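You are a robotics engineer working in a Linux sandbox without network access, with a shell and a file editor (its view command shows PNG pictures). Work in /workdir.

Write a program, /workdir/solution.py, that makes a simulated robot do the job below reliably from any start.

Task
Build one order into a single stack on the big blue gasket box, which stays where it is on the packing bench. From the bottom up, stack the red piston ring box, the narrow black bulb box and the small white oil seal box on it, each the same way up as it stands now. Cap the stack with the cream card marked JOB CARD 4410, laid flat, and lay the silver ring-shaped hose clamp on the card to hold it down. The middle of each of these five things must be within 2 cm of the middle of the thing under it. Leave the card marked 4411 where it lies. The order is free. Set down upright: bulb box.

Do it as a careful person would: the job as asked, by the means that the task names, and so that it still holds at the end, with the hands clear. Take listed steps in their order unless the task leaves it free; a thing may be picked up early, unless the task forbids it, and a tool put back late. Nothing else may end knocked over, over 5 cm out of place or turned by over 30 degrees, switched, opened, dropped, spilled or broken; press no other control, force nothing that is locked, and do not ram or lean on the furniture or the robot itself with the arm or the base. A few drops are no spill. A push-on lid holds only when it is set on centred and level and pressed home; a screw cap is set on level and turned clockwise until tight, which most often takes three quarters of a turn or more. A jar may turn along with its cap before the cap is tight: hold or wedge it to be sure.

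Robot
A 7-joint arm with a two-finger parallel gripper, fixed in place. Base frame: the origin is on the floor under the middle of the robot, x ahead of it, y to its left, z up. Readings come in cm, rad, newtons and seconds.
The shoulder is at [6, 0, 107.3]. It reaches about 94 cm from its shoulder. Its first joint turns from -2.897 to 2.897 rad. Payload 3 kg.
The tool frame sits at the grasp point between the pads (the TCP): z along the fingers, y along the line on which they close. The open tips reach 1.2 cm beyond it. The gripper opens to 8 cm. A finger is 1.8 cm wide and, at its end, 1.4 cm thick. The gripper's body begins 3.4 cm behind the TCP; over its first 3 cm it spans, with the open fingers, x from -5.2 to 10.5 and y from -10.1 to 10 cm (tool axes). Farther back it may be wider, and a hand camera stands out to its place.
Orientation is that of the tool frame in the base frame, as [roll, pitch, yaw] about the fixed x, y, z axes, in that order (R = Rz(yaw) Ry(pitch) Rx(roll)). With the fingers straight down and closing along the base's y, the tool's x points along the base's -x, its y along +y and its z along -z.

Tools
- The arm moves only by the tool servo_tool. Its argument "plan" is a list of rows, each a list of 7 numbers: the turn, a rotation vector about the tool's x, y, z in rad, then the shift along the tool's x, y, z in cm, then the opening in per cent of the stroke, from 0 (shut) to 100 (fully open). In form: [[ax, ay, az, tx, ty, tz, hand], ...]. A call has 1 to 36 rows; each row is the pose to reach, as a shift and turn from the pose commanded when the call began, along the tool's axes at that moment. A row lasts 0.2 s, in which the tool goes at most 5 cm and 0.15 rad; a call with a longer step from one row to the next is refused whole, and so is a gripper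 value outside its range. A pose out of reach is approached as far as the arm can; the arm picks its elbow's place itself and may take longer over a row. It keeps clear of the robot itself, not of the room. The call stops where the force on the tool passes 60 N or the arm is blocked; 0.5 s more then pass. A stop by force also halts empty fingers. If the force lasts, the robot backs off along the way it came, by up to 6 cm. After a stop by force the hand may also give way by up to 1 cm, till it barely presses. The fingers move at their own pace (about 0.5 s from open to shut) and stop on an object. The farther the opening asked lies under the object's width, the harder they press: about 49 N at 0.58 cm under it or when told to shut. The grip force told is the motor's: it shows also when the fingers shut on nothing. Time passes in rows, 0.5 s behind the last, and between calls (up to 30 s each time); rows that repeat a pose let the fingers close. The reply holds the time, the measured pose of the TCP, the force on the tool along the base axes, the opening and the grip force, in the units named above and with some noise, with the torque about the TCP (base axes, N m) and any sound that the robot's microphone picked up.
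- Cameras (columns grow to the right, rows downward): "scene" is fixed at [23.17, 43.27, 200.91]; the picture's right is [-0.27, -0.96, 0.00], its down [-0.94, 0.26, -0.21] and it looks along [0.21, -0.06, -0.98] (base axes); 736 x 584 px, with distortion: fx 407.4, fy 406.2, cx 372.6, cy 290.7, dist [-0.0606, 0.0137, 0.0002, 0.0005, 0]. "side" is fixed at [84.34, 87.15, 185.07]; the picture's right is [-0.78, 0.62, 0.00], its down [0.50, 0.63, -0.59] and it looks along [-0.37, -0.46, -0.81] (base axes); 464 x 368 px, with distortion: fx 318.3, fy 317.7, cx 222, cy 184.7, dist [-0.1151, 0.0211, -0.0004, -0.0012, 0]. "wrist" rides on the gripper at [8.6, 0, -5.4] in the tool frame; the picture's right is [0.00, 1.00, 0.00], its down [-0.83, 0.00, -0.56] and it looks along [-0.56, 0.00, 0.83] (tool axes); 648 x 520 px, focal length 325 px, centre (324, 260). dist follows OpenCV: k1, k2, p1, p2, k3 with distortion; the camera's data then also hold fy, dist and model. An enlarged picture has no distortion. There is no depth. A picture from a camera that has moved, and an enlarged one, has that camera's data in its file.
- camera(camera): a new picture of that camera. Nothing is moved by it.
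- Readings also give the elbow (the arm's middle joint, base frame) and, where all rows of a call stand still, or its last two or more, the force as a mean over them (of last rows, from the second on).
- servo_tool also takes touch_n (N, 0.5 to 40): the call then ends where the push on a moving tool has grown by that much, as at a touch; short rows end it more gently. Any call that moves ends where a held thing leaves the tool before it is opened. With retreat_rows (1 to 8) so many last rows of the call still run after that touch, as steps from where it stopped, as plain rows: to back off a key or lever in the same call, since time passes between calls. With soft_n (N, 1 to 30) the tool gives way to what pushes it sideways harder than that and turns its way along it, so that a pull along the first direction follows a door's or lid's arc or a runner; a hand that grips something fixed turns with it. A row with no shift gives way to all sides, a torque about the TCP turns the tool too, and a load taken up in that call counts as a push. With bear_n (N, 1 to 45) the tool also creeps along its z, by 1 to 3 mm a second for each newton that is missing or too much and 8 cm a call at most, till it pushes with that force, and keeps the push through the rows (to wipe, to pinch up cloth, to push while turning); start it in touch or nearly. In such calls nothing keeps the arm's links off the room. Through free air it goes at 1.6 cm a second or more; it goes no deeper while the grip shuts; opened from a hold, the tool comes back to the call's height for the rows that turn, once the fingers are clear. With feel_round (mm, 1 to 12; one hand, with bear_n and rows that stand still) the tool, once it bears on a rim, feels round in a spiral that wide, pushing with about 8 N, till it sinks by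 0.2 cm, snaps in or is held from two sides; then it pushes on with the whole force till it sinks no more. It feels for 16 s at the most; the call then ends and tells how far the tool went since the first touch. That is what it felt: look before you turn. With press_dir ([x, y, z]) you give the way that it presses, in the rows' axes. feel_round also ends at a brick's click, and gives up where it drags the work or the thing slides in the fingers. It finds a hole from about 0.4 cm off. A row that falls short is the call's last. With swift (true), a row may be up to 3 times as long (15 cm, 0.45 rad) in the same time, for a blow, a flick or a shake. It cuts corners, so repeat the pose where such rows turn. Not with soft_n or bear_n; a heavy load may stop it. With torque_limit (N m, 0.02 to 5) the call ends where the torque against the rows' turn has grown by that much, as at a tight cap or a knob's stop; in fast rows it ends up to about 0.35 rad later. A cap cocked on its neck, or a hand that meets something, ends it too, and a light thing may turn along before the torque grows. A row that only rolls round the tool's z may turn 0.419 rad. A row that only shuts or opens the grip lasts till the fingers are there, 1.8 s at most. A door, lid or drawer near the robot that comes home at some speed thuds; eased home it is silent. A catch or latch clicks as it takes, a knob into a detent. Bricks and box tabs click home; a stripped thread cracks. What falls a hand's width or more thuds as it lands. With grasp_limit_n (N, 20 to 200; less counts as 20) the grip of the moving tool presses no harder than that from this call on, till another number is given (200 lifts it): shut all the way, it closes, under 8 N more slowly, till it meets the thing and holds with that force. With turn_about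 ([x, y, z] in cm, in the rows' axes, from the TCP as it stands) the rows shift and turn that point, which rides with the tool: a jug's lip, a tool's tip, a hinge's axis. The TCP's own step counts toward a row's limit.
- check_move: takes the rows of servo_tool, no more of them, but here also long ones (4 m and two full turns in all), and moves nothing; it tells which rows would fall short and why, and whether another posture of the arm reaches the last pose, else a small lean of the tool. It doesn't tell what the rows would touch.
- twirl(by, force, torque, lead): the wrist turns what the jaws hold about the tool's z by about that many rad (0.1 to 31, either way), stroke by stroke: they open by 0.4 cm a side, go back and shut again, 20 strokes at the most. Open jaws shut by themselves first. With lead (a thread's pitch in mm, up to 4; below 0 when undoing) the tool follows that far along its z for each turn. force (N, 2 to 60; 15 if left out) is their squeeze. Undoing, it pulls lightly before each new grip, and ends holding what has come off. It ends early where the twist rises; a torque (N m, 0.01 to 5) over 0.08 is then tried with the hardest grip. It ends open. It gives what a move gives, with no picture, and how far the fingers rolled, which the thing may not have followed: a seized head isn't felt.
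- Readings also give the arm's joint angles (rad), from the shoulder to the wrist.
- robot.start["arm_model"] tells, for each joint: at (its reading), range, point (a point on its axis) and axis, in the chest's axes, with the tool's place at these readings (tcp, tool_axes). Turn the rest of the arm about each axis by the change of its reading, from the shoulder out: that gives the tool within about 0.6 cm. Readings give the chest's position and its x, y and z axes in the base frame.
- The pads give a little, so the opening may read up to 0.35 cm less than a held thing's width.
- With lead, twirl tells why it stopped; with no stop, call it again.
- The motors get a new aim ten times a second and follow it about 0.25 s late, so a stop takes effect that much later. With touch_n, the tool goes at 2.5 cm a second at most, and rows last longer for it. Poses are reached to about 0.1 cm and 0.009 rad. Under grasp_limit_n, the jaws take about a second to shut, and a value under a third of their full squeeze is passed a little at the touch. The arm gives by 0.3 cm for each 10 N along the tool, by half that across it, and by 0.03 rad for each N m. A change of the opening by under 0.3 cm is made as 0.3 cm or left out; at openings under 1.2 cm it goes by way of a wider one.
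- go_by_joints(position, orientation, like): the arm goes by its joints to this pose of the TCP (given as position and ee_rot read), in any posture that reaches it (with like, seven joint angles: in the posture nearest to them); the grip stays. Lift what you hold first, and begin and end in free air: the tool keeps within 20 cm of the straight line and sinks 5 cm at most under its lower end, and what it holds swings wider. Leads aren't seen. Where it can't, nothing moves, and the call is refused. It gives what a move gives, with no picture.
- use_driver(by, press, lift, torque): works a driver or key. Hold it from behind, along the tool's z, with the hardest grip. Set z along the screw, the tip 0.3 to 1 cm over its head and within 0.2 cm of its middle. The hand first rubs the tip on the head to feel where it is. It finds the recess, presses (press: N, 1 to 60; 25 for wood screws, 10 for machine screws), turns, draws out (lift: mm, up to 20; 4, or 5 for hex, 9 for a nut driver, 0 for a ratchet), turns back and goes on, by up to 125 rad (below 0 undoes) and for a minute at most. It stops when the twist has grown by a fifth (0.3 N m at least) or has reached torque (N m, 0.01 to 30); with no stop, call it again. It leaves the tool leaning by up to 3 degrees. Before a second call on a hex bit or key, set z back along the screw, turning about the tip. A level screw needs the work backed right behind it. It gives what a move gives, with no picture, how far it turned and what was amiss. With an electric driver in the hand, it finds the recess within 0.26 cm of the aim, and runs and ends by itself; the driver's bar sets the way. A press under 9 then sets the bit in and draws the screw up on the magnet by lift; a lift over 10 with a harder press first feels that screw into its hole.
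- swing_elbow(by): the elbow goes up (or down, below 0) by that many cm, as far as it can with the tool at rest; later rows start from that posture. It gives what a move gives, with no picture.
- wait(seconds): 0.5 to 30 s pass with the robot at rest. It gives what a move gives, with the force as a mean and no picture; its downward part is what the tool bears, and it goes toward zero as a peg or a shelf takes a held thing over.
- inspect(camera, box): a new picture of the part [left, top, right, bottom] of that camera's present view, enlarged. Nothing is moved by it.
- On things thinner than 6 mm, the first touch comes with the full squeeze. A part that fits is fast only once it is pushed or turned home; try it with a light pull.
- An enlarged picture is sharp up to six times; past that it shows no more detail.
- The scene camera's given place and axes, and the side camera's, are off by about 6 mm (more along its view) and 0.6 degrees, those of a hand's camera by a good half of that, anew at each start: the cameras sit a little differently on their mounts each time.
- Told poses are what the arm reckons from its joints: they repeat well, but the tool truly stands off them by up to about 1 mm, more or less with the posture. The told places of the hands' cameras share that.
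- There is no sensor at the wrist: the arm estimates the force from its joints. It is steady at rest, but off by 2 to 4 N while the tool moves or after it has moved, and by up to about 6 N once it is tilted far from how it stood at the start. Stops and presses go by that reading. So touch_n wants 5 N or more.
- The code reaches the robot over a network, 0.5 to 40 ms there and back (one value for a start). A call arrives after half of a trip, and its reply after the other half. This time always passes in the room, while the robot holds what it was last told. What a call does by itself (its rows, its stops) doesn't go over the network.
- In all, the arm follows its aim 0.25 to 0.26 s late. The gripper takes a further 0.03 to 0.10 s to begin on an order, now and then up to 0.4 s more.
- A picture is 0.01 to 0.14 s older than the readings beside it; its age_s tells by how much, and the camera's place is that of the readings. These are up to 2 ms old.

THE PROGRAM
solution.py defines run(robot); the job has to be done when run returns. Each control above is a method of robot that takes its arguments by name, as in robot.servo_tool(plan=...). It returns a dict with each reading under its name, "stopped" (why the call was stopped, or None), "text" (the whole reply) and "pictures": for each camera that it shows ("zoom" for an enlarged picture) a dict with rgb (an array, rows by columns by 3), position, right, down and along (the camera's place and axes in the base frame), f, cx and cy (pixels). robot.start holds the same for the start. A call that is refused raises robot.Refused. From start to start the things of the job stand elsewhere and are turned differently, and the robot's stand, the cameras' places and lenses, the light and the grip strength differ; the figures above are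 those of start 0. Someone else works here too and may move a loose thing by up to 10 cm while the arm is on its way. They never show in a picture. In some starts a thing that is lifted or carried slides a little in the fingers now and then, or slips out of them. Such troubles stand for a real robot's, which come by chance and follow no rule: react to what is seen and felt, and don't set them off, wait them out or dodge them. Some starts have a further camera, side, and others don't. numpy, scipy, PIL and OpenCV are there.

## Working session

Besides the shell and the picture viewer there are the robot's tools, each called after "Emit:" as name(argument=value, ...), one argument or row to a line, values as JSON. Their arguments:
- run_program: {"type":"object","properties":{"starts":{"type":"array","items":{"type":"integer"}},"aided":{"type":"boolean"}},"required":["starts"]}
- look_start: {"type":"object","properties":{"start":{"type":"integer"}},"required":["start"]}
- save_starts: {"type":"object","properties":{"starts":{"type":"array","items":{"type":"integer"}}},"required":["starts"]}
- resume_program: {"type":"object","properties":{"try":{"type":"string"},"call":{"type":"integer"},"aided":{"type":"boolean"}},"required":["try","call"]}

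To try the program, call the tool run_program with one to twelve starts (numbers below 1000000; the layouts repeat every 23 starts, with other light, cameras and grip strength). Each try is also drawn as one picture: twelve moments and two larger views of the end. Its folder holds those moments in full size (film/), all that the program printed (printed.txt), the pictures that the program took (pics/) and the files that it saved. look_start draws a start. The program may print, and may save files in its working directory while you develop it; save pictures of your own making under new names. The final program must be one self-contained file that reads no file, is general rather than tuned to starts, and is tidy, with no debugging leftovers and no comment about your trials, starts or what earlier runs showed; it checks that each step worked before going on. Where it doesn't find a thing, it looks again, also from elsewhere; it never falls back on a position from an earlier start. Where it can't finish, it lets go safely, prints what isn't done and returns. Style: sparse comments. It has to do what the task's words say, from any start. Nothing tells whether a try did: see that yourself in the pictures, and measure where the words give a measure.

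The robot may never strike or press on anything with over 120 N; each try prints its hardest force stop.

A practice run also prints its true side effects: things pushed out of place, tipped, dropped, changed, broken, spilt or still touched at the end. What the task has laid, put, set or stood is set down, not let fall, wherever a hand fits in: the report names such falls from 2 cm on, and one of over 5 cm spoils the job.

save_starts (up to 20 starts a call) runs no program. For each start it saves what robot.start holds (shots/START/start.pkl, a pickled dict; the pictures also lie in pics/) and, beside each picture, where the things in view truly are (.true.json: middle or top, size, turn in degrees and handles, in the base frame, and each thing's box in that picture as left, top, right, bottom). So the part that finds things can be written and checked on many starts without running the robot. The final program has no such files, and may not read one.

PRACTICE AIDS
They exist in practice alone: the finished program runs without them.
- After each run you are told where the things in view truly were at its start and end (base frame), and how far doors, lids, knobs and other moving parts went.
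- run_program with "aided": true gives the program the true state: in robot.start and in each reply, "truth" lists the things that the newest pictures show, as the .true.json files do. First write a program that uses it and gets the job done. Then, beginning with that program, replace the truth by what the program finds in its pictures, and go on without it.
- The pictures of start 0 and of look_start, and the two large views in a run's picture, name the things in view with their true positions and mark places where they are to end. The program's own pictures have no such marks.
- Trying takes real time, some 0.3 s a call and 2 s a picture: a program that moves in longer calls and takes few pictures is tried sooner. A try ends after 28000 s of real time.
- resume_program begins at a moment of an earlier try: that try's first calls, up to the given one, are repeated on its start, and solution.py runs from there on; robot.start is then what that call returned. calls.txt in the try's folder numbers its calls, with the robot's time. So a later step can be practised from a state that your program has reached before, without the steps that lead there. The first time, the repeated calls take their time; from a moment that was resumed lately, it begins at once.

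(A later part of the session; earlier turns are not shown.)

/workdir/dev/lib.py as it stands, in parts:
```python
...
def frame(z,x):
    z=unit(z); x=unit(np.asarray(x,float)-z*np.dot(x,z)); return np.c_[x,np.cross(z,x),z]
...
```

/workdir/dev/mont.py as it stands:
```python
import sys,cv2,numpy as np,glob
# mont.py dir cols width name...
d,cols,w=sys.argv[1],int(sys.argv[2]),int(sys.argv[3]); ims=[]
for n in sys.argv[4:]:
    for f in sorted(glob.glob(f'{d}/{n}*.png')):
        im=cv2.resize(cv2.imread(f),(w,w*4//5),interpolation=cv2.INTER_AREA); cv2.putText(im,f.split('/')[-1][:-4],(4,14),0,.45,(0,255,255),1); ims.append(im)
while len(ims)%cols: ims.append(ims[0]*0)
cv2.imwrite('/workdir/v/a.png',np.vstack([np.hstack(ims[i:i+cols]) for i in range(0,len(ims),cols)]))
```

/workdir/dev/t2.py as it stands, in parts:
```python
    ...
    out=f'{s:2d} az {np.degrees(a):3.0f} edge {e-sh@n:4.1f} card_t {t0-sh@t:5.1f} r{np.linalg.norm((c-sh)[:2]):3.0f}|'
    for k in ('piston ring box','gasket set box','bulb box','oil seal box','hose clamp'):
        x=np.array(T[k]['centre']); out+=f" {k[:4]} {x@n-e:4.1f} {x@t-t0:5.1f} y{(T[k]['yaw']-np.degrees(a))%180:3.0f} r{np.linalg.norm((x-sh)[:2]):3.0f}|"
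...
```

View /workdir/v/a.png

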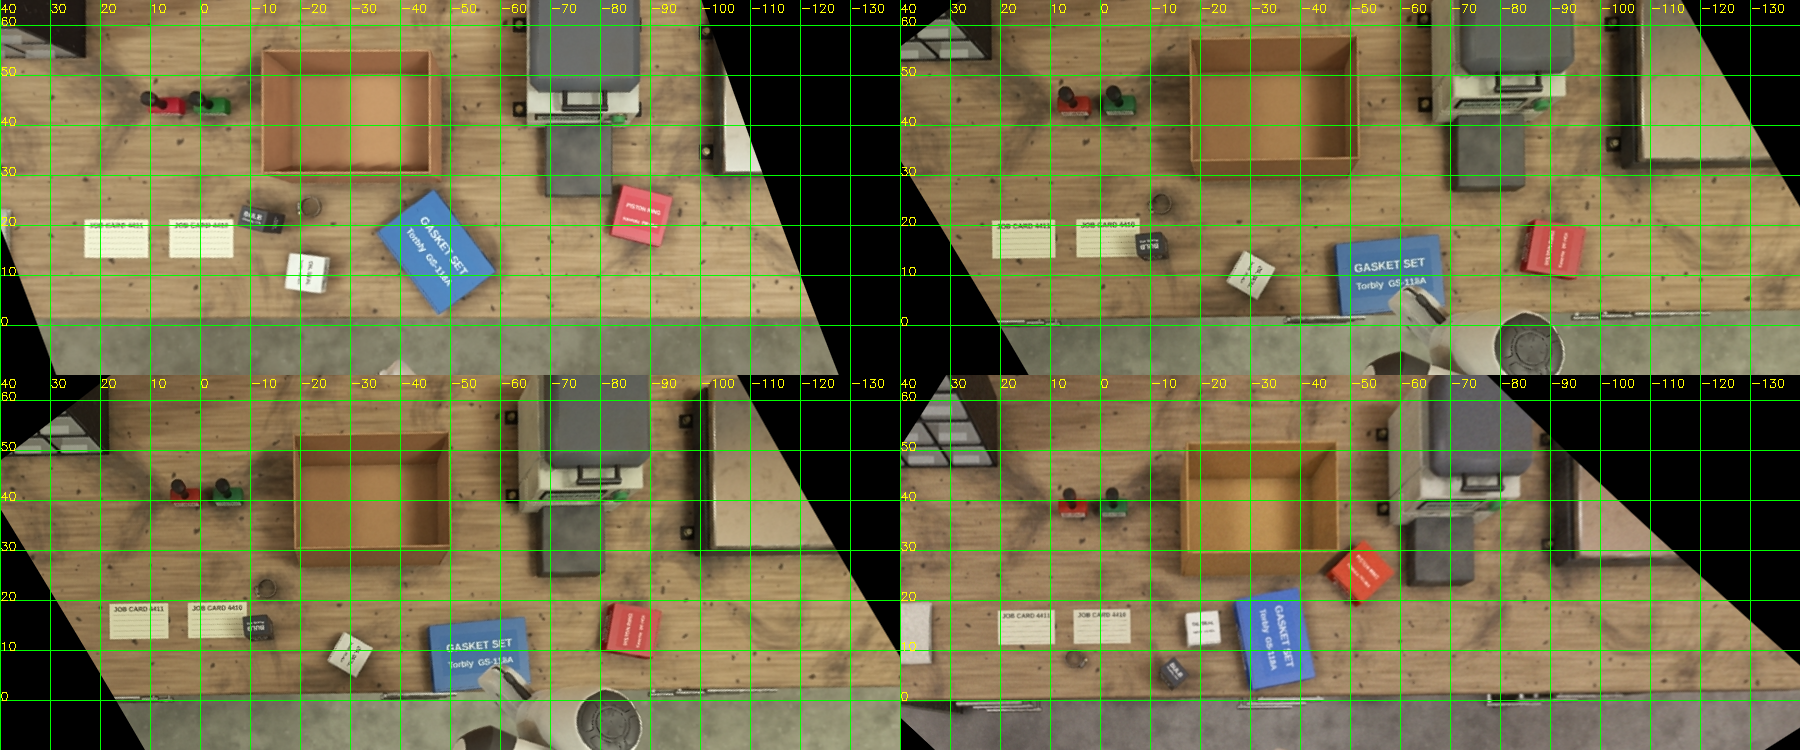

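```bash
cd /workdir
cat > src/01_geometry.py <<'EOF'
"""Stacks one order on the gasket box.

The piston ring box and the job card don't fit between the jaws where they lie: they are slid
part way over the bench's edge and taken by their faces. The rest is taken from above.
Lengths are in cm, angles in rad; poses are 4 x 4 matrices in the base frame.
"""
import itertools

import cv2
import numpy as np
from scipy.optimize import least_squares
from scipy.spatial.transform import Rotation

BLUE, RED, BULB, SEAL = "gasket box", "piston ring box", "bulb box", "oil seal box"
CARD, OTHER_CARD, CLAMP, CARTON = "job card 4410", "job card 4411", "hose clamp", "carton"
STACK = (BLUE, RED, BULB, SEAL, CARD, CLAMP)
SIZES = {BLUE: (20, 14, 3.5), RED: (10, 10, 3), BULB: (5, 4, 8), SEAL: (7, 7, 3),
         CARD: (12.7, 7.6, 0.05), OTHER_CARD: (12.7, 7.6, 0.05), CLAMP: (3.9, 3.9, 1.2),
         CARTON: (22, 30, 13)}

UP = np.array([0.0, 0.0, 1.0])
STROKE = 8.0
TIP = 1.2               # the fingertips' reach beyond the TCP
FINGER = 1.45           # a fingertip's thickness


class Setback(Exception):
    """A step didn't work out; it may be tried again after a new look."""


# ---------------------------------------------------------------- geometry

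def unit(v):
    return v / np.maximum(np.linalg.norm(v, axis=-1, keepdims=True), 1e-9)


def heading(angle):
    return np.stack([np.cos(angle), np.sin(angle), np.zeros_like(angle, float)], -1)


def azimuth(v):
    return np.arctan2(v[..., 1], v[..., 0])


def wrap(angle, period=2 * np.pi):
    return (angle + period / 2) % period - period / 2


def ramp(x, low, high):
    return np.clip((x - low) / (high - low), 0, 1)


def spin(vector):
    return Rotation.from_rotvec(vector).as_matrix()


def pose(position, rotation=np.eye(3)):
    position, rotation = np.asarray(position, float), np.asarray(rotation, float)
    T = np.zeros(np.broadcast_shapes(position.shape[:-1], rotation.shape[:-2]) + (4, 4))
    T[..., :3, :3], T[..., :3, 3], T[..., 3, 3] = rotation, position, 1
    return T


def flat(position, yaw):
    return pose(position, spin(np.multiply.outer(yaw, UP)))


def shifted(T, by):
    return pose(T[..., :3, 3] + by, T[..., :3, :3])


def carry_points(T, points):
    return points @ np.swapaxes(T[..., :3, :3], -1, -2) + T[..., None, :3, 3]


def axes(z, x):
    return np.stack([x, np.cross(z, x), z], -1)


def fingers_down(side, lean=0.0):
    """The hand camera is on the side with that azimuth, and the fingers lean toward it."""
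    h = heading(side)
    return axes(h * np.sin(lean) - UP * np.cos(lean), h * np.cos(lean) + UP * np.sin(lean))


def fingers_level(toward, side, dip=0.0):
    """One finger lies over the other; the camera is on the left (side 1) or right (-1)."""
    return axes(heading(toward) * np.cos(dip) - UP * np.sin(dip), heading(toward + side * np.pi / 2))


def gap(a, b):
    """Shift and turn from pose a to pose b, along a's axes."""
    d = np.linalg.inv(a) @ b
    return d[:3, 3], Rotation.from_matrix(d[:3, :3]).as_rotvec()


def route(poses, step, turn):
    """Poses at short steps along the straight legs from each of these to the next."""
    out = [poses[0]]
    for a, b in zip(poses, poses[1:]):
        d, w = gap(a, b)
        n = max(1, int(np.ceil(max(np.linalg.norm(d) / step, np.linalg.norm(w) / turn))))
        s = np.arange(1, n + 1)[:, None] / n
        out.extend(a @ pose(d * s, spin(w * s)))
    return np.array(out)


def grid(*ranges):
    return np.stack(np.meshgrid(*ranges, indexing="ij"), -1).reshape(-1, len(ranges))


class Box:
    def __init__(self, T, size):
        self.T, self.size = T, np.array(size, float)

    middle = property(lambda self: self.T[:3, 3])
    yaw = property(lambda self: azimuth(self.T[:3, 0]))
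    height = property(lambda self: np.abs(self.T[2, :3]) @ self.size)
    top = property(lambda self: self.middle[2] + self.height / 2)
    foot = property(lambda self: self.middle[2] - self.height / 2)

    def local(self, points):
        return (points - self.middle) @ self.T[:3, :3]

    def distance(self, points):
        d = np.abs(self.local(points)) - self.size / 2
        return np.linalg.norm(np.maximum(d, 0), axis=-1) + np.minimum(d.max(-1), 0)

    def inset(self, points):
        """How far points lie inside the outline, seen along the box's own z."""
        return (self.size[:2] / 2 - np.abs(self.local(points)[..., :2])).min(-1)

    def hides(self, eye, points, margin=0.25):
        start = self.local(eye)
        ray = self.local(points) - start + 1e-9
        half = self.size / 2 + [margin, margin, 0]
        a, b = (-half - start) / ray, (half - start) / ray
        enter, leave = np.minimum(a, b).max(-1), np.maximum(a, b).min(-1)
        return (enter < leave) & (enter > 0) & (enter < 0.995)

    def frame_points(self, step=1.5):
        """Points along the twelve edges, in the box's own frame."""
        p = grid(*[np.linspace(-s / 2, s / 2, int(s / step) + 2) for s in self.size])
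        return p[np.isclose(np.abs(p), self.size / 2).sum(1) >= 2]


class Bench:
    """Depth runs inward from the front edge, and side along it, to the left."""

    def __init__(self, facing, edge, z):
        self.facing, self.edge, self.z = facing, edge, z

    inward = property(lambda self: heading(self.facing))
    left = property(lambda self: heading(self.facing + np.pi / 2))

    def at(self, depth, side, height=0.0):
        outer = np.multiply.outer
        return outer(depth + self.edge, self.inward) + outer(side, self.left) + outer(self.z + height, UP)

    def depth(self, points):
        return points @ self.inward - self.edge

    def side(self, points):
        return points @ self.left

    def block(self, depth, top):
        """All that lies behind that depth and under that height."""
        return Box(flat(self.at(depth + 50, 0, top - 50), self.facing), (100, 400, 100))


EOF
cat > src/02_arm.py <<'EOF'
# ---------------------------------------------------------------- the arm

def hand_balls(width):
    """Balls (x, y, z, radius) that fill the hand, in the tool frame."""
    y = width / 2
    finger = [(x, y + dy, z, 0.2) for x in (-0.7, 0.7) for dy in (0.2, 1.25) for z in (-0.8, 1.0)]
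    finger += [(0, y + 0.75, 0.2, 0.7), (0, y + 1.5, -1.9, 0.8), (0, y + 1.9, -3.0, 0.9)]
    balls = finger + [(x, -dy, z, r) for x, dy, z, r in finger]
    balls += [(x, dy, -4.4, 1.0) for x in (-1.2, 1.2) for dy in np.linspace(-9.2, 9.2, 11)]
    balls += [(0, dy, z, r) for z, r in ((-6.8, 2.6), (-9.8, 3.2)) for dy in np.linspace(-7.8, 7.8, 7)]
    balls += [(-4, dy, z, 1.3) for dy in (-0.8, 0.8) for z in (-5.0, -8.0)]
    balls += [(9, 0, -6.2, 2.4), (6, 0, -8.3, 1.2), (0, -5.5, -14, 3.8), (0, 8, -12, 2)]
    balls += [(0, 0, z, 5.0) for z in (-15, -19, -23)]
    return np.array(balls)


def room(points, radii, boxes):
    """The least clearance between balls (the last axis but one) and boxes."""
    return np.min([(box.distance(points) - radii).min(-1) for box in boxes], 0)


def hand_room(poses, width, boxes):
    balls = hand_balls(width)
    return room(carry_points(poses, balls[:, :3]), balls[:, 3], boxes)


class Kinematics:
    def __init__(self, start):
        model = start["arm_model"]
        chest = pose(start["chest position"], np.transpose(start["chest axes"]))
        self.at = np.array(model["at"])
        self.low, self.high = np.transpose(model["range"])
        self.low[3] = 0.55                  # short of the stretched elbow
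        self.points = carry_points(chest, np.array(model["point"]))
        self.axes = unit(np.array(model["axis"]) @ chest[:3, :3].T)
        self.cross = np.array([np.cross(np.eye(3), a) for a in self.axes])
        self.tool = chest @ pose(model["tcp"], np.transpose(model["tool_axes"]))
        self.shoulder = self.points[0]

    def forward(self, q):
        """Tool poses, and the joints' points and axes, for rows of joint angles."""
        R, t, points, directions = np.tile(np.eye(3), (len(q), 1, 1)), 0, [], []
        for point, axis, K, angle in zip(self.points, self.axes, self.cross, (q - self.at).T):
            points.append(R @ point + t)
            directions.append(R @ axis)
            angle = angle[:, None, None]
            R = R @ (np.eye(3) + np.sin(angle) * K + (1 - np.cos(angle)) * (K @ K))
            t = points[-1] - R @ point
        return pose(t, R) @ self.tool, np.stack(points, 1), np.stack(directions, 1)

    def _offset(self, q):
        return (2 * q - self.low - self.high) / (self.high - self.low)

    def solve(self, goals, q, rounds, ease=0.1):
        """Joint angles near q for these poses, and whether they reach them."""
        for k in range(rounds):
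            T, points, directions = self.forward(q)
            turn = Rotation.from_matrix(goals[..., :3, :3] @ T[:, :3, :3].transpose(0, 2, 1))
            error = np.c_[(goals[..., :3, 3] - T[:, :3, 3]) / 30, turn.as_rotvec()]
            Jt = np.concatenate([np.cross(directions, T[:, None, :3, 3] - points) / 30, directions], 2)
            J = Jt.transpose(0, 2, 1)
            pull = -ease * self._offset(q)[..., None] ** 5 * (k < rounds - 3)
            dq = (Jt @ np.linalg.solve(J @ Jt + 1e-3 * np.eye(6), error[..., None] - J @ pull) + pull)[..., 0]
            q = np.clip(q + dq / np.maximum(1, 2 * np.abs(dq).max(1, keepdims=True)), self.low, self.high)
        return q, np.linalg.norm(error, axis=1) < 0.005

    def strain(self, q, boxes):
        """The cost of postures: joints near their stops, a low elbow, links near the boxes."""
        joints = self.forward(q)[1]
        elbow, wrist = joints[:, 3], joints[:, 4]
        links = elbow[:, None] + (wrist - elbow)[:, None] * np.linspace(0, 1, 7)[:, None]
        clear = room(links, 8.0, boxes)
        cost = 3 * (self._offset(q) ** 12).sum(1) + ramp(elbow[:, 2] - self.shoulder[2], 22, 0)
        cost += ramp(q[:, 1], 0, -1) + ramp(clear, 5, 0)
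        return np.where(clear > 0, cost, np.inf)

    def seeds(self, goal):
        toward = azimuth(goal[:3, 3] - self.shoulder)
        bends = (0.0,) if goal[2, 2] < -0.6 else (-1.8, 1.8)
        return [[toward - swing - 0.3 * bend, 0.4, swing, 1.9, bend, 1.2, roll]
                for swing in (-0.5, 0, 0.5) for bend in bends for roll in (-2.7, -0.8, 1.1)]

    def follow(self, paths, boxes, start=None):
        """For each path of tool poses: the cost of its worst posture, and the posture to begin in."""
        trials = [(i, q) for i, path in enumerate(paths)
                  for q in (self.seeds(path[0]) if start is None else [start])]
        which, q = np.array([i for i, _ in trials]), np.array([q for _, q in trials])
        length = max(len(path) for path in paths)
        padded = np.array([[*path, *[path[-1]] * (length - len(path))] for path in paths])
        worst, first = np.zeros(len(q)), None
        for k in range(length):
            fresh = k == 0 and start is None
            q, reached = self.solve(padded[which, k], q, *((40, 0.1) if fresh else (6, 0.02)))
            first = q if first is None else first
            worst = np.maximum(worst, self.strain(q, boxes))
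            keep = reached & np.isfinite(worst)
            which, q, worst, first = which[keep], q[keep], worst[keep], first[keep]
            if not len(q):
                break
        costs, postures = np.full(len(paths), np.inf), np.zeros((len(paths), 7))
        for k in np.argsort(-worst):
            costs[which[k]], postures[which[k]] = worst[k], first[k]
        return costs, postures

    def choose(self, options, boxes, start=None, near=None):
        """The options (cost, poses, anything) that the arm can follow, best first, with postures."""
        options, found = sorted(options, key=lambda option: option[0]), []
        for k in range(0, len(options), 24):
            batch = options[k:k + 24]
            if found and batch[0][0] + 0.3 > found[0][0]:
                break
            costs, postures = self.follow([route(option[1], 6, 0.25) for option in batch], boxes, start)
            if near is not None:
                costs += 0.05 * np.abs(postures - near).sum(1)
            found += [(option[0] + cost, option[1], option[2], q)
                      for option, cost, q in zip(batch, costs, postures) if np.isfinite(cost)]
            found.sort(key=lambda option: option[0])
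        return found


class Arm:
    """The robot's controls, in poses and cm."""

    def __init__(self, robot):
        self.robot, self.reading, self.opening = robot, robot.start, robot.start["width"]

    joints = property(lambda self: np.array(self.reading["joint angles"]))
    width = property(lambda self: self.reading["width"])

    @property
    def pose(self):
        return pose(self.reading["position"], Rotation.from_euler("xyz", self.reading["ee_rot"]).as_matrix())

    def _rows(self, poses):
        here, hand = self.pose, float(np.clip(100 * self.opening / STROKE, 0, 100))
        return [[*w.tolist(), *d.tolist(), hand] for d, w in (gap(here, T) for T in poses)]

    def move(self, *poses, step=3.0, turn=0.12, **options):
        """Goes through the poses; returns why it was stopped on the way, or None."""
        path = route([self.pose, *poses], step, turn)[1:]
        count = min(35, int(2.5 / turn))
        while len(path):
            part, path = path[:count], path[count:]
            rows = self._rows(route([self.pose, *part], 4.9, 0.145)[1:36])
            self.reading = self.robot.servo_tool(plan=rows + rows[-1:], **options)
            if self.reading["stopped"]:
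                return self.reading["stopped"]
        return None

    def can_follow(self, *poses):
        rows = self._rows(route([self.pose, *poses], 12, 0.4)[1:37])
        return "would fall short" not in self.robot.check_move(plan=rows)

    def swing(self, T, posture):
        """Goes by the joints; returns whether it arrived."""
        angles = Rotation.from_matrix(T[:3, :3]).as_euler("xyz")
        try:
            self.reading = self.robot.go_by_joints(position=T[:3, 3].tolist(), orientation=angles.tolist(),
                                                   like=posture.tolist())
        except self.robot.Refused:
            return False
        return self.is_at(T, 1.0)

    def is_at(self, T, within):
        d, w = gap(self.pose, T)
        return np.linalg.norm(d) < within and np.linalg.norm(w) < 0.05

    def jaws(self, width, rows=3, **options):
        self.opening = width
        self.reading = self.robot.servo_tool(plan=self._rows([self.pose] * rows), **options)

    def rest(self):
        self.reading = self.robot.wait(seconds=0.5)

    def picture(self, camera):
        return self.robot.camera(camera=camera)["pictures"][camera]


EOF
cat > dev/collect.py <<'EOF'
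import sys,pickle
exec(open('/workdir/src/01_geometry.py').read()); exec(open('/workdir/src/02_arm.py').read())
CAMERA=np.array([8.6,0,-5.4])
def run(robot):
    arm=Arm(robot); kin=Kinematics(robot.start)
    T={}
    for t in robot.start['truth']: T.setdefault(t['name'],t)
    a=np.radians(T['job card']['yaw']+90); b=Bench(a,np.array(T['job card']['centre'])@heading(a)-16.6,88.)
    s0=b.side(kin.shoulder); boxes=[b.block(0,0),b.block(24,15)]
    arm.opening=.4; arm.move(shifted(arm.pose,UP*(120-arm.pose[2,3])))
    out=[]
    def look(tag,opts):
        f=kin.choose([(c,[pose(e-R@CAMERA,R)],None) for c,e,R in opts],boxes,near=arm.joints)
        if not f: print(tag,'none'); return
        ok=arm.swing(f[0][1][0],f[0][3]); arm.rest()
        print(tag,ok,round(f[0][0],2),np.round(f[0][3],2),arm.joints,arm.reading['clock'])
        out.append((tag,arm.picture('wrist'),arm.pose,arm.width))
    for side,lean,ds in ((np.pi,0,0),(-np.pi/2,.2,-12),(np.pi/2,.2,16)):
        look('cal',[(.05*k,b.at(8-k,s0+ds,36),fingers_down(a+side,lean)) for k in range(0,20,3)])
    for ds in (36,0,-36):
        look('survey',[(.05*k,b.at(13-k,s0+ds,42),fingers_down(a,.68)) for k in range(0,20,3)])
    for name in ('piston ring box','gasket set box','oil seal box','bulb box','hose clamp','job card'):
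        c=np.array(T[name]['centre']); r=azimuth(c-kin.shoulder)
        look(name,[(.1*k,np.r_[c[:2],b.z+38]-heading(r)*k,fingers_down(r+d,l)) for k in (0,4,8) for d in np.arange(8)*np.pi/4 for l in (.3,.6)])
    pickle.dump((out,robot.start['truth']),open('views.pkl','wb'))
EOF
cat > solution.py <<'EOF'
exec(open('/workdir/dev/collect.py').read())
EOF
```

```text
(no output)
```

Emit:
run_program(
  starts=[14],
  aided=true,
)

```text
start 14: the program ran to its end; ended at 47 s after 37 calls; force stops 0; side effects: none; picture: runs/007_start14/film.png
truly, at the start (base frame, cm): piston ring box middle [85.9, 18.8, 89.0], turned -164.0 degrees; gasket set box middle [64.2, 45.4, 89.2], turned 131.0 degrees; bulb box middle [35.5, 71.1, 91.5], turned 138.0 degrees; oil seal box middle [37.5, 84.6, 89.0], turned 138.0 degrees; job card middle [22.0, 83.3, 87.5], turned -38.0 degrees; hose clamp middle [49.2, 68.4, 88.1], turned -9.0 degrees
truly, at the end (base frame, cm): piston ring box middle [85.9, 18.8, 89.0], turned -164.0 degrees; gasket set box middle [64.2, 45.4, 89.2], turned 131.0 degrees; bulb box middle [35.5, 71.1, 91.5], turned 138.0 degrees; oil seal box middle [37.5, 84.6, 89.0], turned 138.0 degrees; job card middle [22.0, 83.3, 87.5], turned -38.0 degrees; hose clamp middle [49.2, 68.4, 88.1], turned -9.0 degrees; job card middle [8.7, 93.8, 87.5], turned -38.0 degrees; tested stamp middle [40.5, 101.8, 91.4], turned -38.0 degrees; scrap stamp middle [33.5, 107.4, 91.4], turned -38.0 degrees
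truly, parts that move: label printer print button slides from 0 (shut) to 6 (open) mm: -0 at the start, -0 to -0 on the way, -0 at the end; label printer lid turns from 0 (shut) to 95 (open) degrees: -0 at the start, -0 to -0 on the way, -0 at the end
cal True 0.46 [ 0.96  0.5  -0.08  1.08  0.04  1.57 -0.02] [ 0.948  0.499 -0.059  1.073  0.026  1.571 -0.012] 4.4
cal True 0.13 [ 0.84  0.37  0.07  1.33 -0.23  1.45 -1.54] [ 0.81   0.365  0.108  1.332 -0.234  1.45  -1.538] 8.3
cal True 0.43 [ 1.63  0.52 -0.91  1.3   0.6   1.54  1.42] [ 1.567  0.482 -0.81   1.306  0.543  1.52   1.44 ] 14.0
survey True 0.39 [ 0.94  0.47  0.67  1.39 -0.83  0.9  -2.21] [ 0.951  0.463  0.642  1.388 -0.81   0.897 -2.22 ] 20.7
survey True 0.39 [ 0.21  0.08  0.71  1.91 -0.1   0.49 -3.07] [ 0.18   0.082  0.742  1.911 -0.101  0.49  -3.079] 24.4
survey True 1.01 [-0.52  0.82  1.33  1.4  -0.67  0.84 -3.33] [-0.513  0.81   1.323  1.403 -0.66   0.843 -3.334] 28.1
piston ring box True 0.11 [-0.46  0.58  0.9   1.45 -0.65  0.75 -2.8 ] [-0.447  0.571  0.885  1.45  -0.632  0.752 -2.805] 31.3
gasket set box True 0.13 [ 0.25  0.38  0.68  1.41 -0.51  1.29 -2.03] [ 0.248  0.379  0.681  1.414 -0.508  1.286 -2.037] 35.0
oil seal box True 0.65 [ 0.79  0.66  0.64  1.21 -0.51  0.8  -2.91] [ 0.778  0.661  0.649  1.208 -0.527  0.805 -2.896] 38.0
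bulb box True 0.09 [ 0.84  0.52  0.67  1.22 -0.58  1.37 -2.04] [ 0.841  0.513  0.658  1.223 -0.571  1.358 -2.04 ] 41.1
hose clamp True 0.06 [ 1.04  0.54  0.14  1.21 -0.62  1.08 -2.01] [ 1.018  0.534  0.166  1.22  -0.634  1.082 -2.004] 43.7
job card True 0.18 [ 0.91  0.6   0.65  1.31 -0.5   0.76 -2.9 ] [ 0.915  0.592  0.642  1.312 -0.489  0.757 -2.901] 46.7
```

```bash
cd /workdir; python3 dev/mont.py runs/007_start14/pics 4 440 '0[0-9][1-9]' 0[1-9]0
```

```text
(no output)
```

View /workdir/v/a.png

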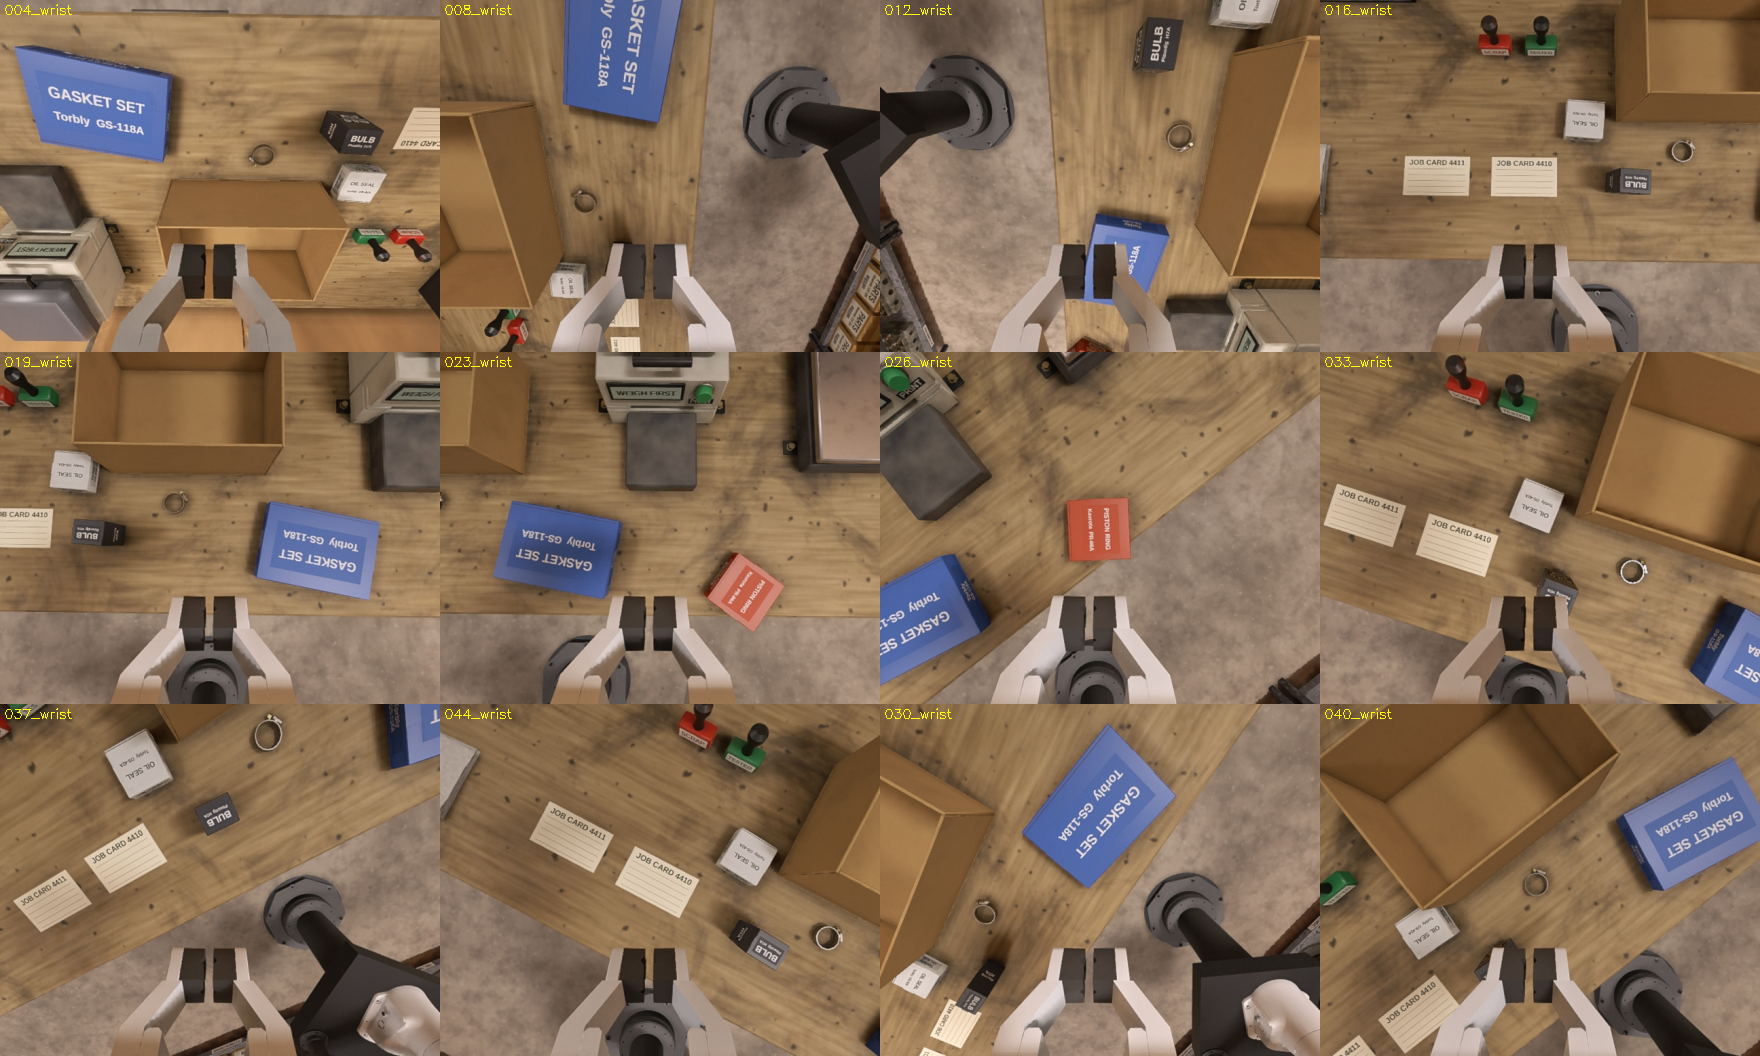

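```bash
cd /workdir; sed -i 's/b.at(13-k,s0+ds,42)/b.at(8-k,s0+ds,42)/; /print(tag,ok/d' dev/collect.py
```

```text
(no output)
```

Emit:
run_program(
  starts=[46,47,48,49,50,51,52,53,54,55,56,57],
  aided=true,
)

```text
start 46: the program ran to its end; ended at 49 s after 37 calls; force stops 0; side effects: none; picture: runs/008_start46/film.png
truly, at the start (base frame, cm): piston ring box middle [85.2, 9.1, 89.8], turned 6.0 degrees; gasket set box middle [59.5, 41.9, 90.1], turned 18.0 degrees; bulb box middle [18.7, 75.5, 92.3], turned 28.0 degrees; oil seal box middle [41.1, 60.1, 89.8], turned -69.0 degrees; job card middle [32.4, 76.9, 88.3], turned -45.0 degrees; hose clamp middle [47.2, 66.6, 88.9], turned 48.0 degrees
truly, at the end (base frame, cm): piston ring box middle [85.2, 9.1, 89.8], turned 6.0 degrees; gasket set box middle [59.5, 41.9, 90.1], turned 18.0 degrees; bulb box middle [18.7, 75.5, 92.3], turned 28.0 degrees; oil seal box middle [41.1, 60.1, 89.8], turned -69.0 degrees; job card middle [32.4, 76.9, 88.3], turned -45.0 degrees; hose clamp middle [47.2, 66.6, 88.9], turned 48.0 degrees; job card middle [20.4, 88.9, 88.3], turned -45.0 degrees; tested stamp middle [52.9, 93.1, 92.2], turned -45.0 degrees; scrap stamp middle [46.5, 99.5, 92.2], turned -45.0 degrees
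truly, parts that move: packing bench top centre drawer slides from 0 (shut) to 400 (open) mm: 0 at the start, 0 to 0 on the way, 0 at the end; label printer print button slides from 0 (shut) to 6 (open) mm: -0 at the start, -0 to -0 on the way, -0 at the end

start 47: the program ran to its end; ended at 45 s after 37 calls; force stops 0; side effects: none; picture: runs/008_start47/film.png
truly, at the start (base frame, cm): piston ring box middle [66.0, 23.3, 88.7], turned -102.0 degrees; gasket set box middle [58.2, 40.4, 89.0], turned 48.0 degrees; bulb box middle [53.7, 58.5, 91.2], turned 34.0 degrees; oil seal box middle [47.1, 49.7, 88.7], turned 123.0 degrees; job card middle [30.8, 73.9, 87.3], turned -48.0 degrees; hose clamp middle [35.4, 81.3, 87.8], turned 176.0 degrees
truly, at the end (base frame, cm): piston ring box middle [66.0, 23.3, 88.7], turned -102.0 degrees; gasket set box middle [58.2, 40.4, 89.0], turned 48.0 degrees; bulb box middle [53.7, 58.5, 91.2], turned 34.0 degrees; oil seal box middle [47.1, 49.7, 88.7], turned 123.0 degrees; job card middle [30.8, 73.9, 87.3], turned -48.0 degrees; hose clamp middle [35.4, 81.3, 87.8], turned 176.0 degrees; job card middle [19.4, 86.5, 87.3], turned -48.0 degrees; scrap stamp middle [46.1, 95.7, 91.1], turned -48.0 degrees; tested stamp middle [52.1, 89.0, 91.1], turned -48.0 degrees
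truly, parts that move: label printer print button slides from 0 (shut) to 6 (open) mm: -0 at the start, -0 to -0 on the way, -0 at the end

start 48: the program ran to its end; ended at 47 s after 37 calls; force stops 0; side effects: none; picture: runs/008_start48/film.png
truly, at the start (base frame, cm): piston ring box middle [81.9, 20.8, 90.1], turned -56.0 degrees; gasket set box middle [60.1, 40.1, 90.4], turned 7.0 degrees; bulb box middle [21.3, 69.2, 92.6], turned -168.0 degrees; oil seal box middle [49.7, 62.2, 90.1], turned 107.0 degrees; job card middle [28.9, 76.4, 88.7], turned -42.0 degrees; hose clamp middle [38.1, 70.6, 89.2], turned -44.0 degrees
truly, at the end (base frame, cm): piston ring box middle [81.9, 20.8, 90.1], turned -56.0 degrees; gasket set box middle [60.1, 40.1, 90.4], turned 7.0 degrees; bulb box middle [21.3, 69.2, 92.6], turned -168.0 degrees; oil seal box middle [49.7, 62.2, 90.1], turned 107.0 degrees; job card middle [28.9, 76.4, 88.7], turned -42.0 degrees; hose clamp middle [38.1, 70.6, 89.2], turned -44.0 degrees; job card middle [16.2, 87.7, 88.7], turned -42.0 degrees; tested stamp middle [48.4, 93.8, 92.5], turned -42.0 degrees; scrap stamp middle [41.7, 99.8, 92.5], turned -42.0 degrees
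truly, parts that move: label printer print button slides from 0 (shut) to 6 (open) mm: -0 at the start, -0 to -0 on the way, -0 at the end

start 49: the program ran to its end; ended at 49 s after 37 calls; force stops 0; side effects: none; picture: runs/008_start49/film.png
truly, at the start (base frame, cm): piston ring box middle [86.0, 5.6, 89.8], turned -75.0 degrees; gasket set box middle [70.5, 24.8, 90.0], turned 132.0 degrees; bulb box middle [34.8, 44.8, 92.3], turned 177.0 degrees; oil seal box middle [53.7, 38.5, 89.8], turned -144.0 degrees; job card middle [36.7, 62.6, 88.3], turned -47.0 degrees; hose clamp middle [39.1, 51.2, 88.9], turned 63.0 degrees; job card middle [25.0, 75.0, 88.3], turned -47.0 degrees
truly, at the end (base frame, cm): piston ring box middle [86.0, 5.6, 89.8], turned -75.0 degrees; gasket set box middle [70.5, 24.8, 90.0], turned 132.0 degrees; bulb box middle [34.8, 44.8, 92.3], turned 177.0 degrees; oil seal box middle [53.7, 38.5, 89.8], turned -144.0 degrees; job card middle [36.7, 62.6, 88.3], turned -47.0 degrees; hose clamp middle [39.1, 51.2, 88.9], turned 63.0 degrees; job card middle [25.0, 75.0, 88.3], turned -47.0 degrees; scrap stamp middle [51.5, 84.9, 92.2], turned -47.0 degrees; tested stamp middle [57.6, 78.3, 92.2], turned -47.0 degrees
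truly, parts that move: label printer print button slides from 0 (shut) to 6 (open) mm: -0 at the start, -0 to -0 on the way, -0 at the end; label printer lid turns from 0 (shut) to 95 (open) degrees: -0 at the start, -0 to -0 on the way, -0 at the end

start 50: the program ran to its end; ended at 47 s after 37 calls; force stops 0; side effects: none; picture: runs/008_start50/film.png
truly, at the start (base frame, cm): piston ring box middle [75.3, 4.9, 90.1], turned 91.0 degrees; gasket set box middle [68.0, 26.4, 90.4], turned 132.0 degrees; bulb box middle [38.5, 50.0, 92.6], turned -33.0 degrees; oil seal box middle [49.7, 44.0, 90.1], turned 61.0 degrees; job card middle [33.7, 61.4, 88.7], turned -48.0 degrees; hose clamp middle [24.7, 51.0, 89.2], turned 10.0 degrees; job card middle [22.2, 74.0, 88.7], turned -48.0 degrees
truly, at the end (base frame, cm): piston ring box middle [75.3, 4.9, 90.1], turned 91.0 degrees; gasket set box middle [68.0, 26.4, 90.4], turned 132.0 degrees; bulb box middle [38.5, 50.0, 92.6], turned -33.0 degrees; oil seal box middle [49.7, 44.0, 90.1], turned 61.0 degrees; job card middle [33.7, 61.4, 88.7], turned -48.0 degrees; hose clamp middle [24.7, 51.0, 89.2], turned 10.0 degrees; job card middle [22.2, 74.0, 88.7], turned -48.0 degrees; tested stamp middle [54.9, 76.8, 92.5], turned -48.0 degrees; scrap stamp middle [48.8, 83.4, 92.5], turned -48.0 degrees
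truly, parts that move: label printer print button slides from 0 (shut) to 6 (open) mm: -0 at the start, -0 to -0 on the way, -0 at the end; packing bench top centre drawer slides from 0 (shut) to 400 (open) mm: 0 at the start, 0 to 0 on the way, 0 at the end

start 51: the program ran to its end; ended at 49 s after 37 calls; force stops 0; side effects: none; picture: runs/008_start51/film.png
truly, at the start (base frame, cm): piston ring box middle [79.9, 13.9, 88.8], turned 84.0 degrees; gasket set box middle [61.5, 41.1, 89.0], turned -84.0 degrees; bulb box middle [12.5, 73.6, 91.3], turned 110.0 degrees; oil seal box middle [44.0, 59.6, 88.8], turned -50.0 degrees; job card middle [27.2, 75.6, 87.3], turned -42.0 degrees; hose clamp middle [36.4, 78.6, 87.9], turned -85.0 degrees
truly, at the end (base frame, cm): piston ring box middle [79.9, 13.9, 88.8], turned 84.0 degrees; gasket set box middle [61.5, 41.1, 89.0], turned -84.0 degrees; bulb box middle [12.5, 73.6, 91.3], turned 110.0 degrees; oil seal box middle [44.0, 59.6, 88.8], turned -50.0 degrees; job card middle [27.2, 75.6, 87.3], turned -42.0 degrees; hose clamp middle [36.4, 78.6, 87.9], turned -85.0 degrees; job card middle [14.5, 86.9, 87.3], turned -42.0 degrees; tested stamp middle [46.7, 93.0, 91.2], turned -42.0 degrees; scrap stamp middle [40.0, 99.0, 91.2], turned -42.0 degrees
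truly, parts that move: label printer print button slides from 0 (shut) to 6 (open) mm: -0 at the start, -0 to -0 on the way, -0 at the end

start 52: the program ran to its end; ended at 47 s after 37 calls; force stops 0; side effects: none; picture: runs/008_start52/film.png
truly, at the start (base frame, cm): piston ring box middle [57.9, 21.5, 89.2], turned 47.0 degrees; gasket set box middle [46.0, 38.5, 89.4], turned -62.0 degrees; bulb box middle [6.9, 71.9, 91.7], turned 44.0 degrees; oil seal box middle [30.2, 52.5, 89.2], turned -96.0 degrees; job card middle [18.1, 71.5, 87.7], turned -42.0 degrees; hose clamp middle [35.5, 61.0, 88.3], turned -2.0 degrees
truly, at the end (base frame, cm): piston ring box middle [57.9, 21.5, 89.2], turned 47.0 degrees; gasket set box middle [46.0, 38.5, 89.4], turned -62.0 degrees; bulb box middle [6.9, 71.9, 91.7], turned 44.0 degrees; oil seal box middle [30.2, 52.5, 89.2], turned -96.0 degrees; job card middle [18.1, 71.5, 87.7], turned -42.0 degrees; hose clamp middle [35.5, 61.0, 88.3], turned -2.0 degrees; job card middle [5.4, 82.9, 87.7], turned -42.0 degrees; tested stamp middle [37.7, 88.8, 91.6], turned -42.0 degrees; scrap stamp middle [31.0, 94.8, 91.6], turned -42.0 degrees
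truly, parts that move: packing bench top centre drawer slides from 0 (shut) to 400 (open) mm: 0 at the start, 0 to 0 on the way, 0 at the end; label printer print button slides from 0 (shut) to 6 (open) mm: -0 at the start, -0 to -0 on the way, -0 at the end

start 53: the program ran to its end; ended at 48 s after 37 calls; force stops 0; side effects: none; picture: runs/008_start53/film.png
truly, at the start (base frame, cm): piston ring box middle [84.4, 36.8, 89.0], turned 111.0 degrees; gasket set box middle [58.1, 36.5, 89.2], turned -135.0 degrees; bulb box middle [29.5, 71.0, 91.5], turned -149.0 degrees; oil seal box middle [43.6, 51.5, 89.0], turned -79.0 degrees; job card middle [35.4, 74.8, 87.5], turned -48.0 degrees; hose clamp middle [50.3, 67.6, 88.1], turned -20.0 degrees
truly, at the end (base frame, cm): piston ring box middle [84.4, 36.8, 89.0], turned 111.0 degrees; gasket set box middle [58.1, 36.5, 89.2], turned -135.0 degrees; bulb box middle [29.5, 71.0, 91.5], turned -149.0 degrees; oil seal box middle [43.6, 51.5, 89.0], turned -79.0 degrees; job card middle [35.4, 74.8, 87.5], turned -48.0 degrees; hose clamp middle [50.3, 67.6, 88.1], turned -20.0 degrees; job card middle [24.0, 87.4, 87.5], turned -48.0 degrees; tested stamp middle [56.7, 89.9, 91.4], turned -48.0 degrees; scrap stamp middle [50.7, 96.6, 91.4], turned -48.0 degrees
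truly, parts that move: label printer print button slides from 0 (shut) to 6 (open) mm: -0 at the start, -0 to -0 on the way, -0 at the end; label printer lid turns from 0 (shut) to 95 (open) degrees: -0 at the start, -0 to -0 on the way, -0 at the end; packing bench top centre drawer slides from 0 (shut) to 400 (open) mm: 0 at the start, 0 to 0 on the way, 0 at the end

start 54: the program ran to its end; ended at 48 s after 37 calls; force stops 0; side effects: none; picture: runs/008_start54/film.png
truly, at the start (base frame, cm): piston ring box middle [75.5, 10.3, 88.6], turned -174.0 degrees; gasket set box middle [61.0, 23.8, 88.8], turned -117.0 degrees; bulb box middle [50.9, 45.4, 91.1], turned 140.0 degrees; oil seal box middle [29.9, 49.6, 88.6], turned 71.0 degrees; job card middle [36.1, 61.1, 87.1], turned -51.0 degrees; hose clamp middle [41.1, 46.4, 87.7], turned 160.0 degrees
truly, at the end (base frame, cm): piston ring box middle [75.5, 10.3, 88.6], turned -174.0 degrees; gasket set box middle [61.0, 23.8, 88.8], turned -117.0 degrees; bulb box middle [50.9, 45.4, 91.1], turned 140.0 degrees; oil seal box middle [29.9, 49.6, 88.6], turned 71.0 degrees; job card middle [36.1, 61.1, 87.1], turned -51.0 degrees; hose clamp middle [41.1, 46.4, 87.7], turned 160.0 degrees; job card middle [25.3, 74.2, 87.1], turned -51.0 degrees; scrap stamp middle [52.4, 82.1, 91.0], turned -51.0 degrees; tested stamp middle [58.1, 75.2, 91.0], turned -51.0 degrees
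truly, parts that move: label printer print button slides from 0 (shut) to 6 (open) mm: -0 at the start, -0 to -0 on the way, -0 at the end; label printer lid turns from 0 (shut) to 95 (open) degrees: -0 at the start, -0 to -0 on the way, -0 at the end

start 55: the program ran to its end; ended at 51 s after 37 calls; force stops 0; side effects: none; picture: runs/008_start55/film.png
truly, at the start (base frame, cm): piston ring box middle [81.7, 15.6, 90.5], turned -167.0 degrees; gasket set box middle [56.7, 41.4, 90.7], turned 11.0 degrees; bulb box middle [42.4, 75.5, 93.0], turned 92.0 degrees; oil seal box middle [36.8, 54.0, 90.5], turned 27.0 degrees; job card middle [27.1, 75.3, 89.0], turned -41.0 degrees; hose clamp middle [17.3, 68.8, 89.6], turned -118.0 degrees
truly, at the end (base frame, cm): piston ring box middle [81.7, 15.6, 90.5], turned -167.0 degrees; gasket set box middle [56.7, 41.4, 90.7], turned 11.0 degrees; bulb box middle [42.4, 75.5, 93.0], turned 92.0 degrees; oil seal box middle [36.8, 54.0, 90.5], turned 27.0 degrees; job card middle [27.1, 75.3, 89.0], turned -41.0 degrees; hose clamp middle [17.3, 68.8, 89.6], turned -118.0 degrees; job card middle [14.2, 86.4, 89.0], turned -41.0 degrees; tested stamp middle [46.3, 93.1, 92.9], turned -41.0 degrees; scrap stamp middle [39.5, 98.9, 92.9], turned -41.0 degrees
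truly, parts that move: packing bench top centre drawer slides from 0 (shut) to 400 (open) mm: 0 at the start, 0 to 0 on the way, 0 at the end; label printer print button slides from 0 (shut) to 6 (open) mm: -0 at the start, -0 to -0 on the way, -0 at the end

start 56: the program ran to its end; ended at 48 s after 37 calls; force stops 0; side effects: none; picture: runs/008_start56/film.png
truly, at the start (base frame, cm): piston ring box middle [87.0, 36.7, 88.9], turned -93.0 degrees; gasket set box middle [63.0, 40.5, 89.2], turned -125.0 degrees; bulb box middle [41.8, 51.2, 91.4], turned -97.0 degrees; oil seal box middle [54.0, 53.5, 88.9], turned -41.0 degrees; job card middle [39.3, 70.4, 87.4], turned -46.0 degrees; hose clamp middle [29.7, 69.4, 88.0], turned -79.0 degrees
truly, at the end (base frame, cm): piston ring box middle [87.0, 36.7, 88.9], turned -93.0 degrees; gasket set box middle [63.0, 40.5, 89.2], turned -125.0 degrees; bulb box middle [41.8, 51.2, 91.4], turned -97.0 degrees; oil seal box middle [54.0, 53.5, 88.9], turned -41.0 degrees; job card middle [39.3, 70.4, 87.4], turned -46.0 degrees; hose clamp middle [29.7, 69.4, 88.0], turned -79.0 degrees; job card middle [27.4, 82.6, 87.4], turned -46.0 degrees; scrap stamp middle [53.7, 92.9, 91.3], turned -46.0 degrees; tested stamp middle [60.0, 86.4, 91.3], turned -46.0 degrees
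truly, parts that move: label printer print button slides from 0 (shut) to 6 (open) mm: -0 at the start, -0 to -0 on the way, -0 at the end; label printer lid turns from 0 (shut) to 95 (open) degrees: -0 at the start, -0 to -0 on the way, -0 at the end; packing bench top centre drawer slides from 0 (shut) to 400 (open) mm: 0 at the start, 0 to 0 on the way, 0 at the end

start 57: the program ran to its end; ended at 49 s after 37 calls; force stops 0; side effects: none; picture: runs/008_start57/film.png
truly, at the start (base frame, cm): piston ring box middle [82.2, 6.8, 89.3], turned -97.0 degrees; gasket set box middle [53.6, 33.9, 89.5], turned 78.0 degrees; bulb box middle [47.8, 52.9, 91.8], turned 97.0 degrees; oil seal box middle [36.2, 46.6, 89.3], turned 85.0 degrees; job card middle [30.1, 68.2, 87.8], turned -49.0 degrees; hose clamp middle [27.2, 61.8, 88.4], turned -57.0 degrees
truly, at the end (base frame, cm): piston ring box middle [82.2, 6.8, 89.3], turned -97.0 degrees; gasket set box middle [53.6, 33.9, 89.5], turned 78.0 degrees; bulb box middle [47.8, 52.9, 91.8], turned 97.0 degrees; oil seal box middle [36.2, 46.6, 89.3], turned 85.0 degrees; job card middle [30.1, 68.2, 87.8], turned -49.0 degrees; hose clamp middle [27.2, 61.8, 88.4], turned -57.0 degrees; job card middle [19.0, 81.0, 87.8], turned -49.0 degrees; tested stamp middle [51.7, 83.0, 91.7], turned -49.0 degrees; scrap stamp middle [45.8, 89.8, 91.7], turned -49.0 degrees
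truly, parts that move: packing bench top centre drawer slides from 0 (shut) to 400 (open) mm: 0 at the start, 0 to 0 on the way, 0 at the end; label printer print button slides from 0 (shut) to 6 (open) mm: -0 at the start, -0 to -0 on the way, -0 at the end; label printer lid turns from 0 (shut) to 95 (open) degrees: -0 at the start, -0 to -0 on the way, -0 at the end
```

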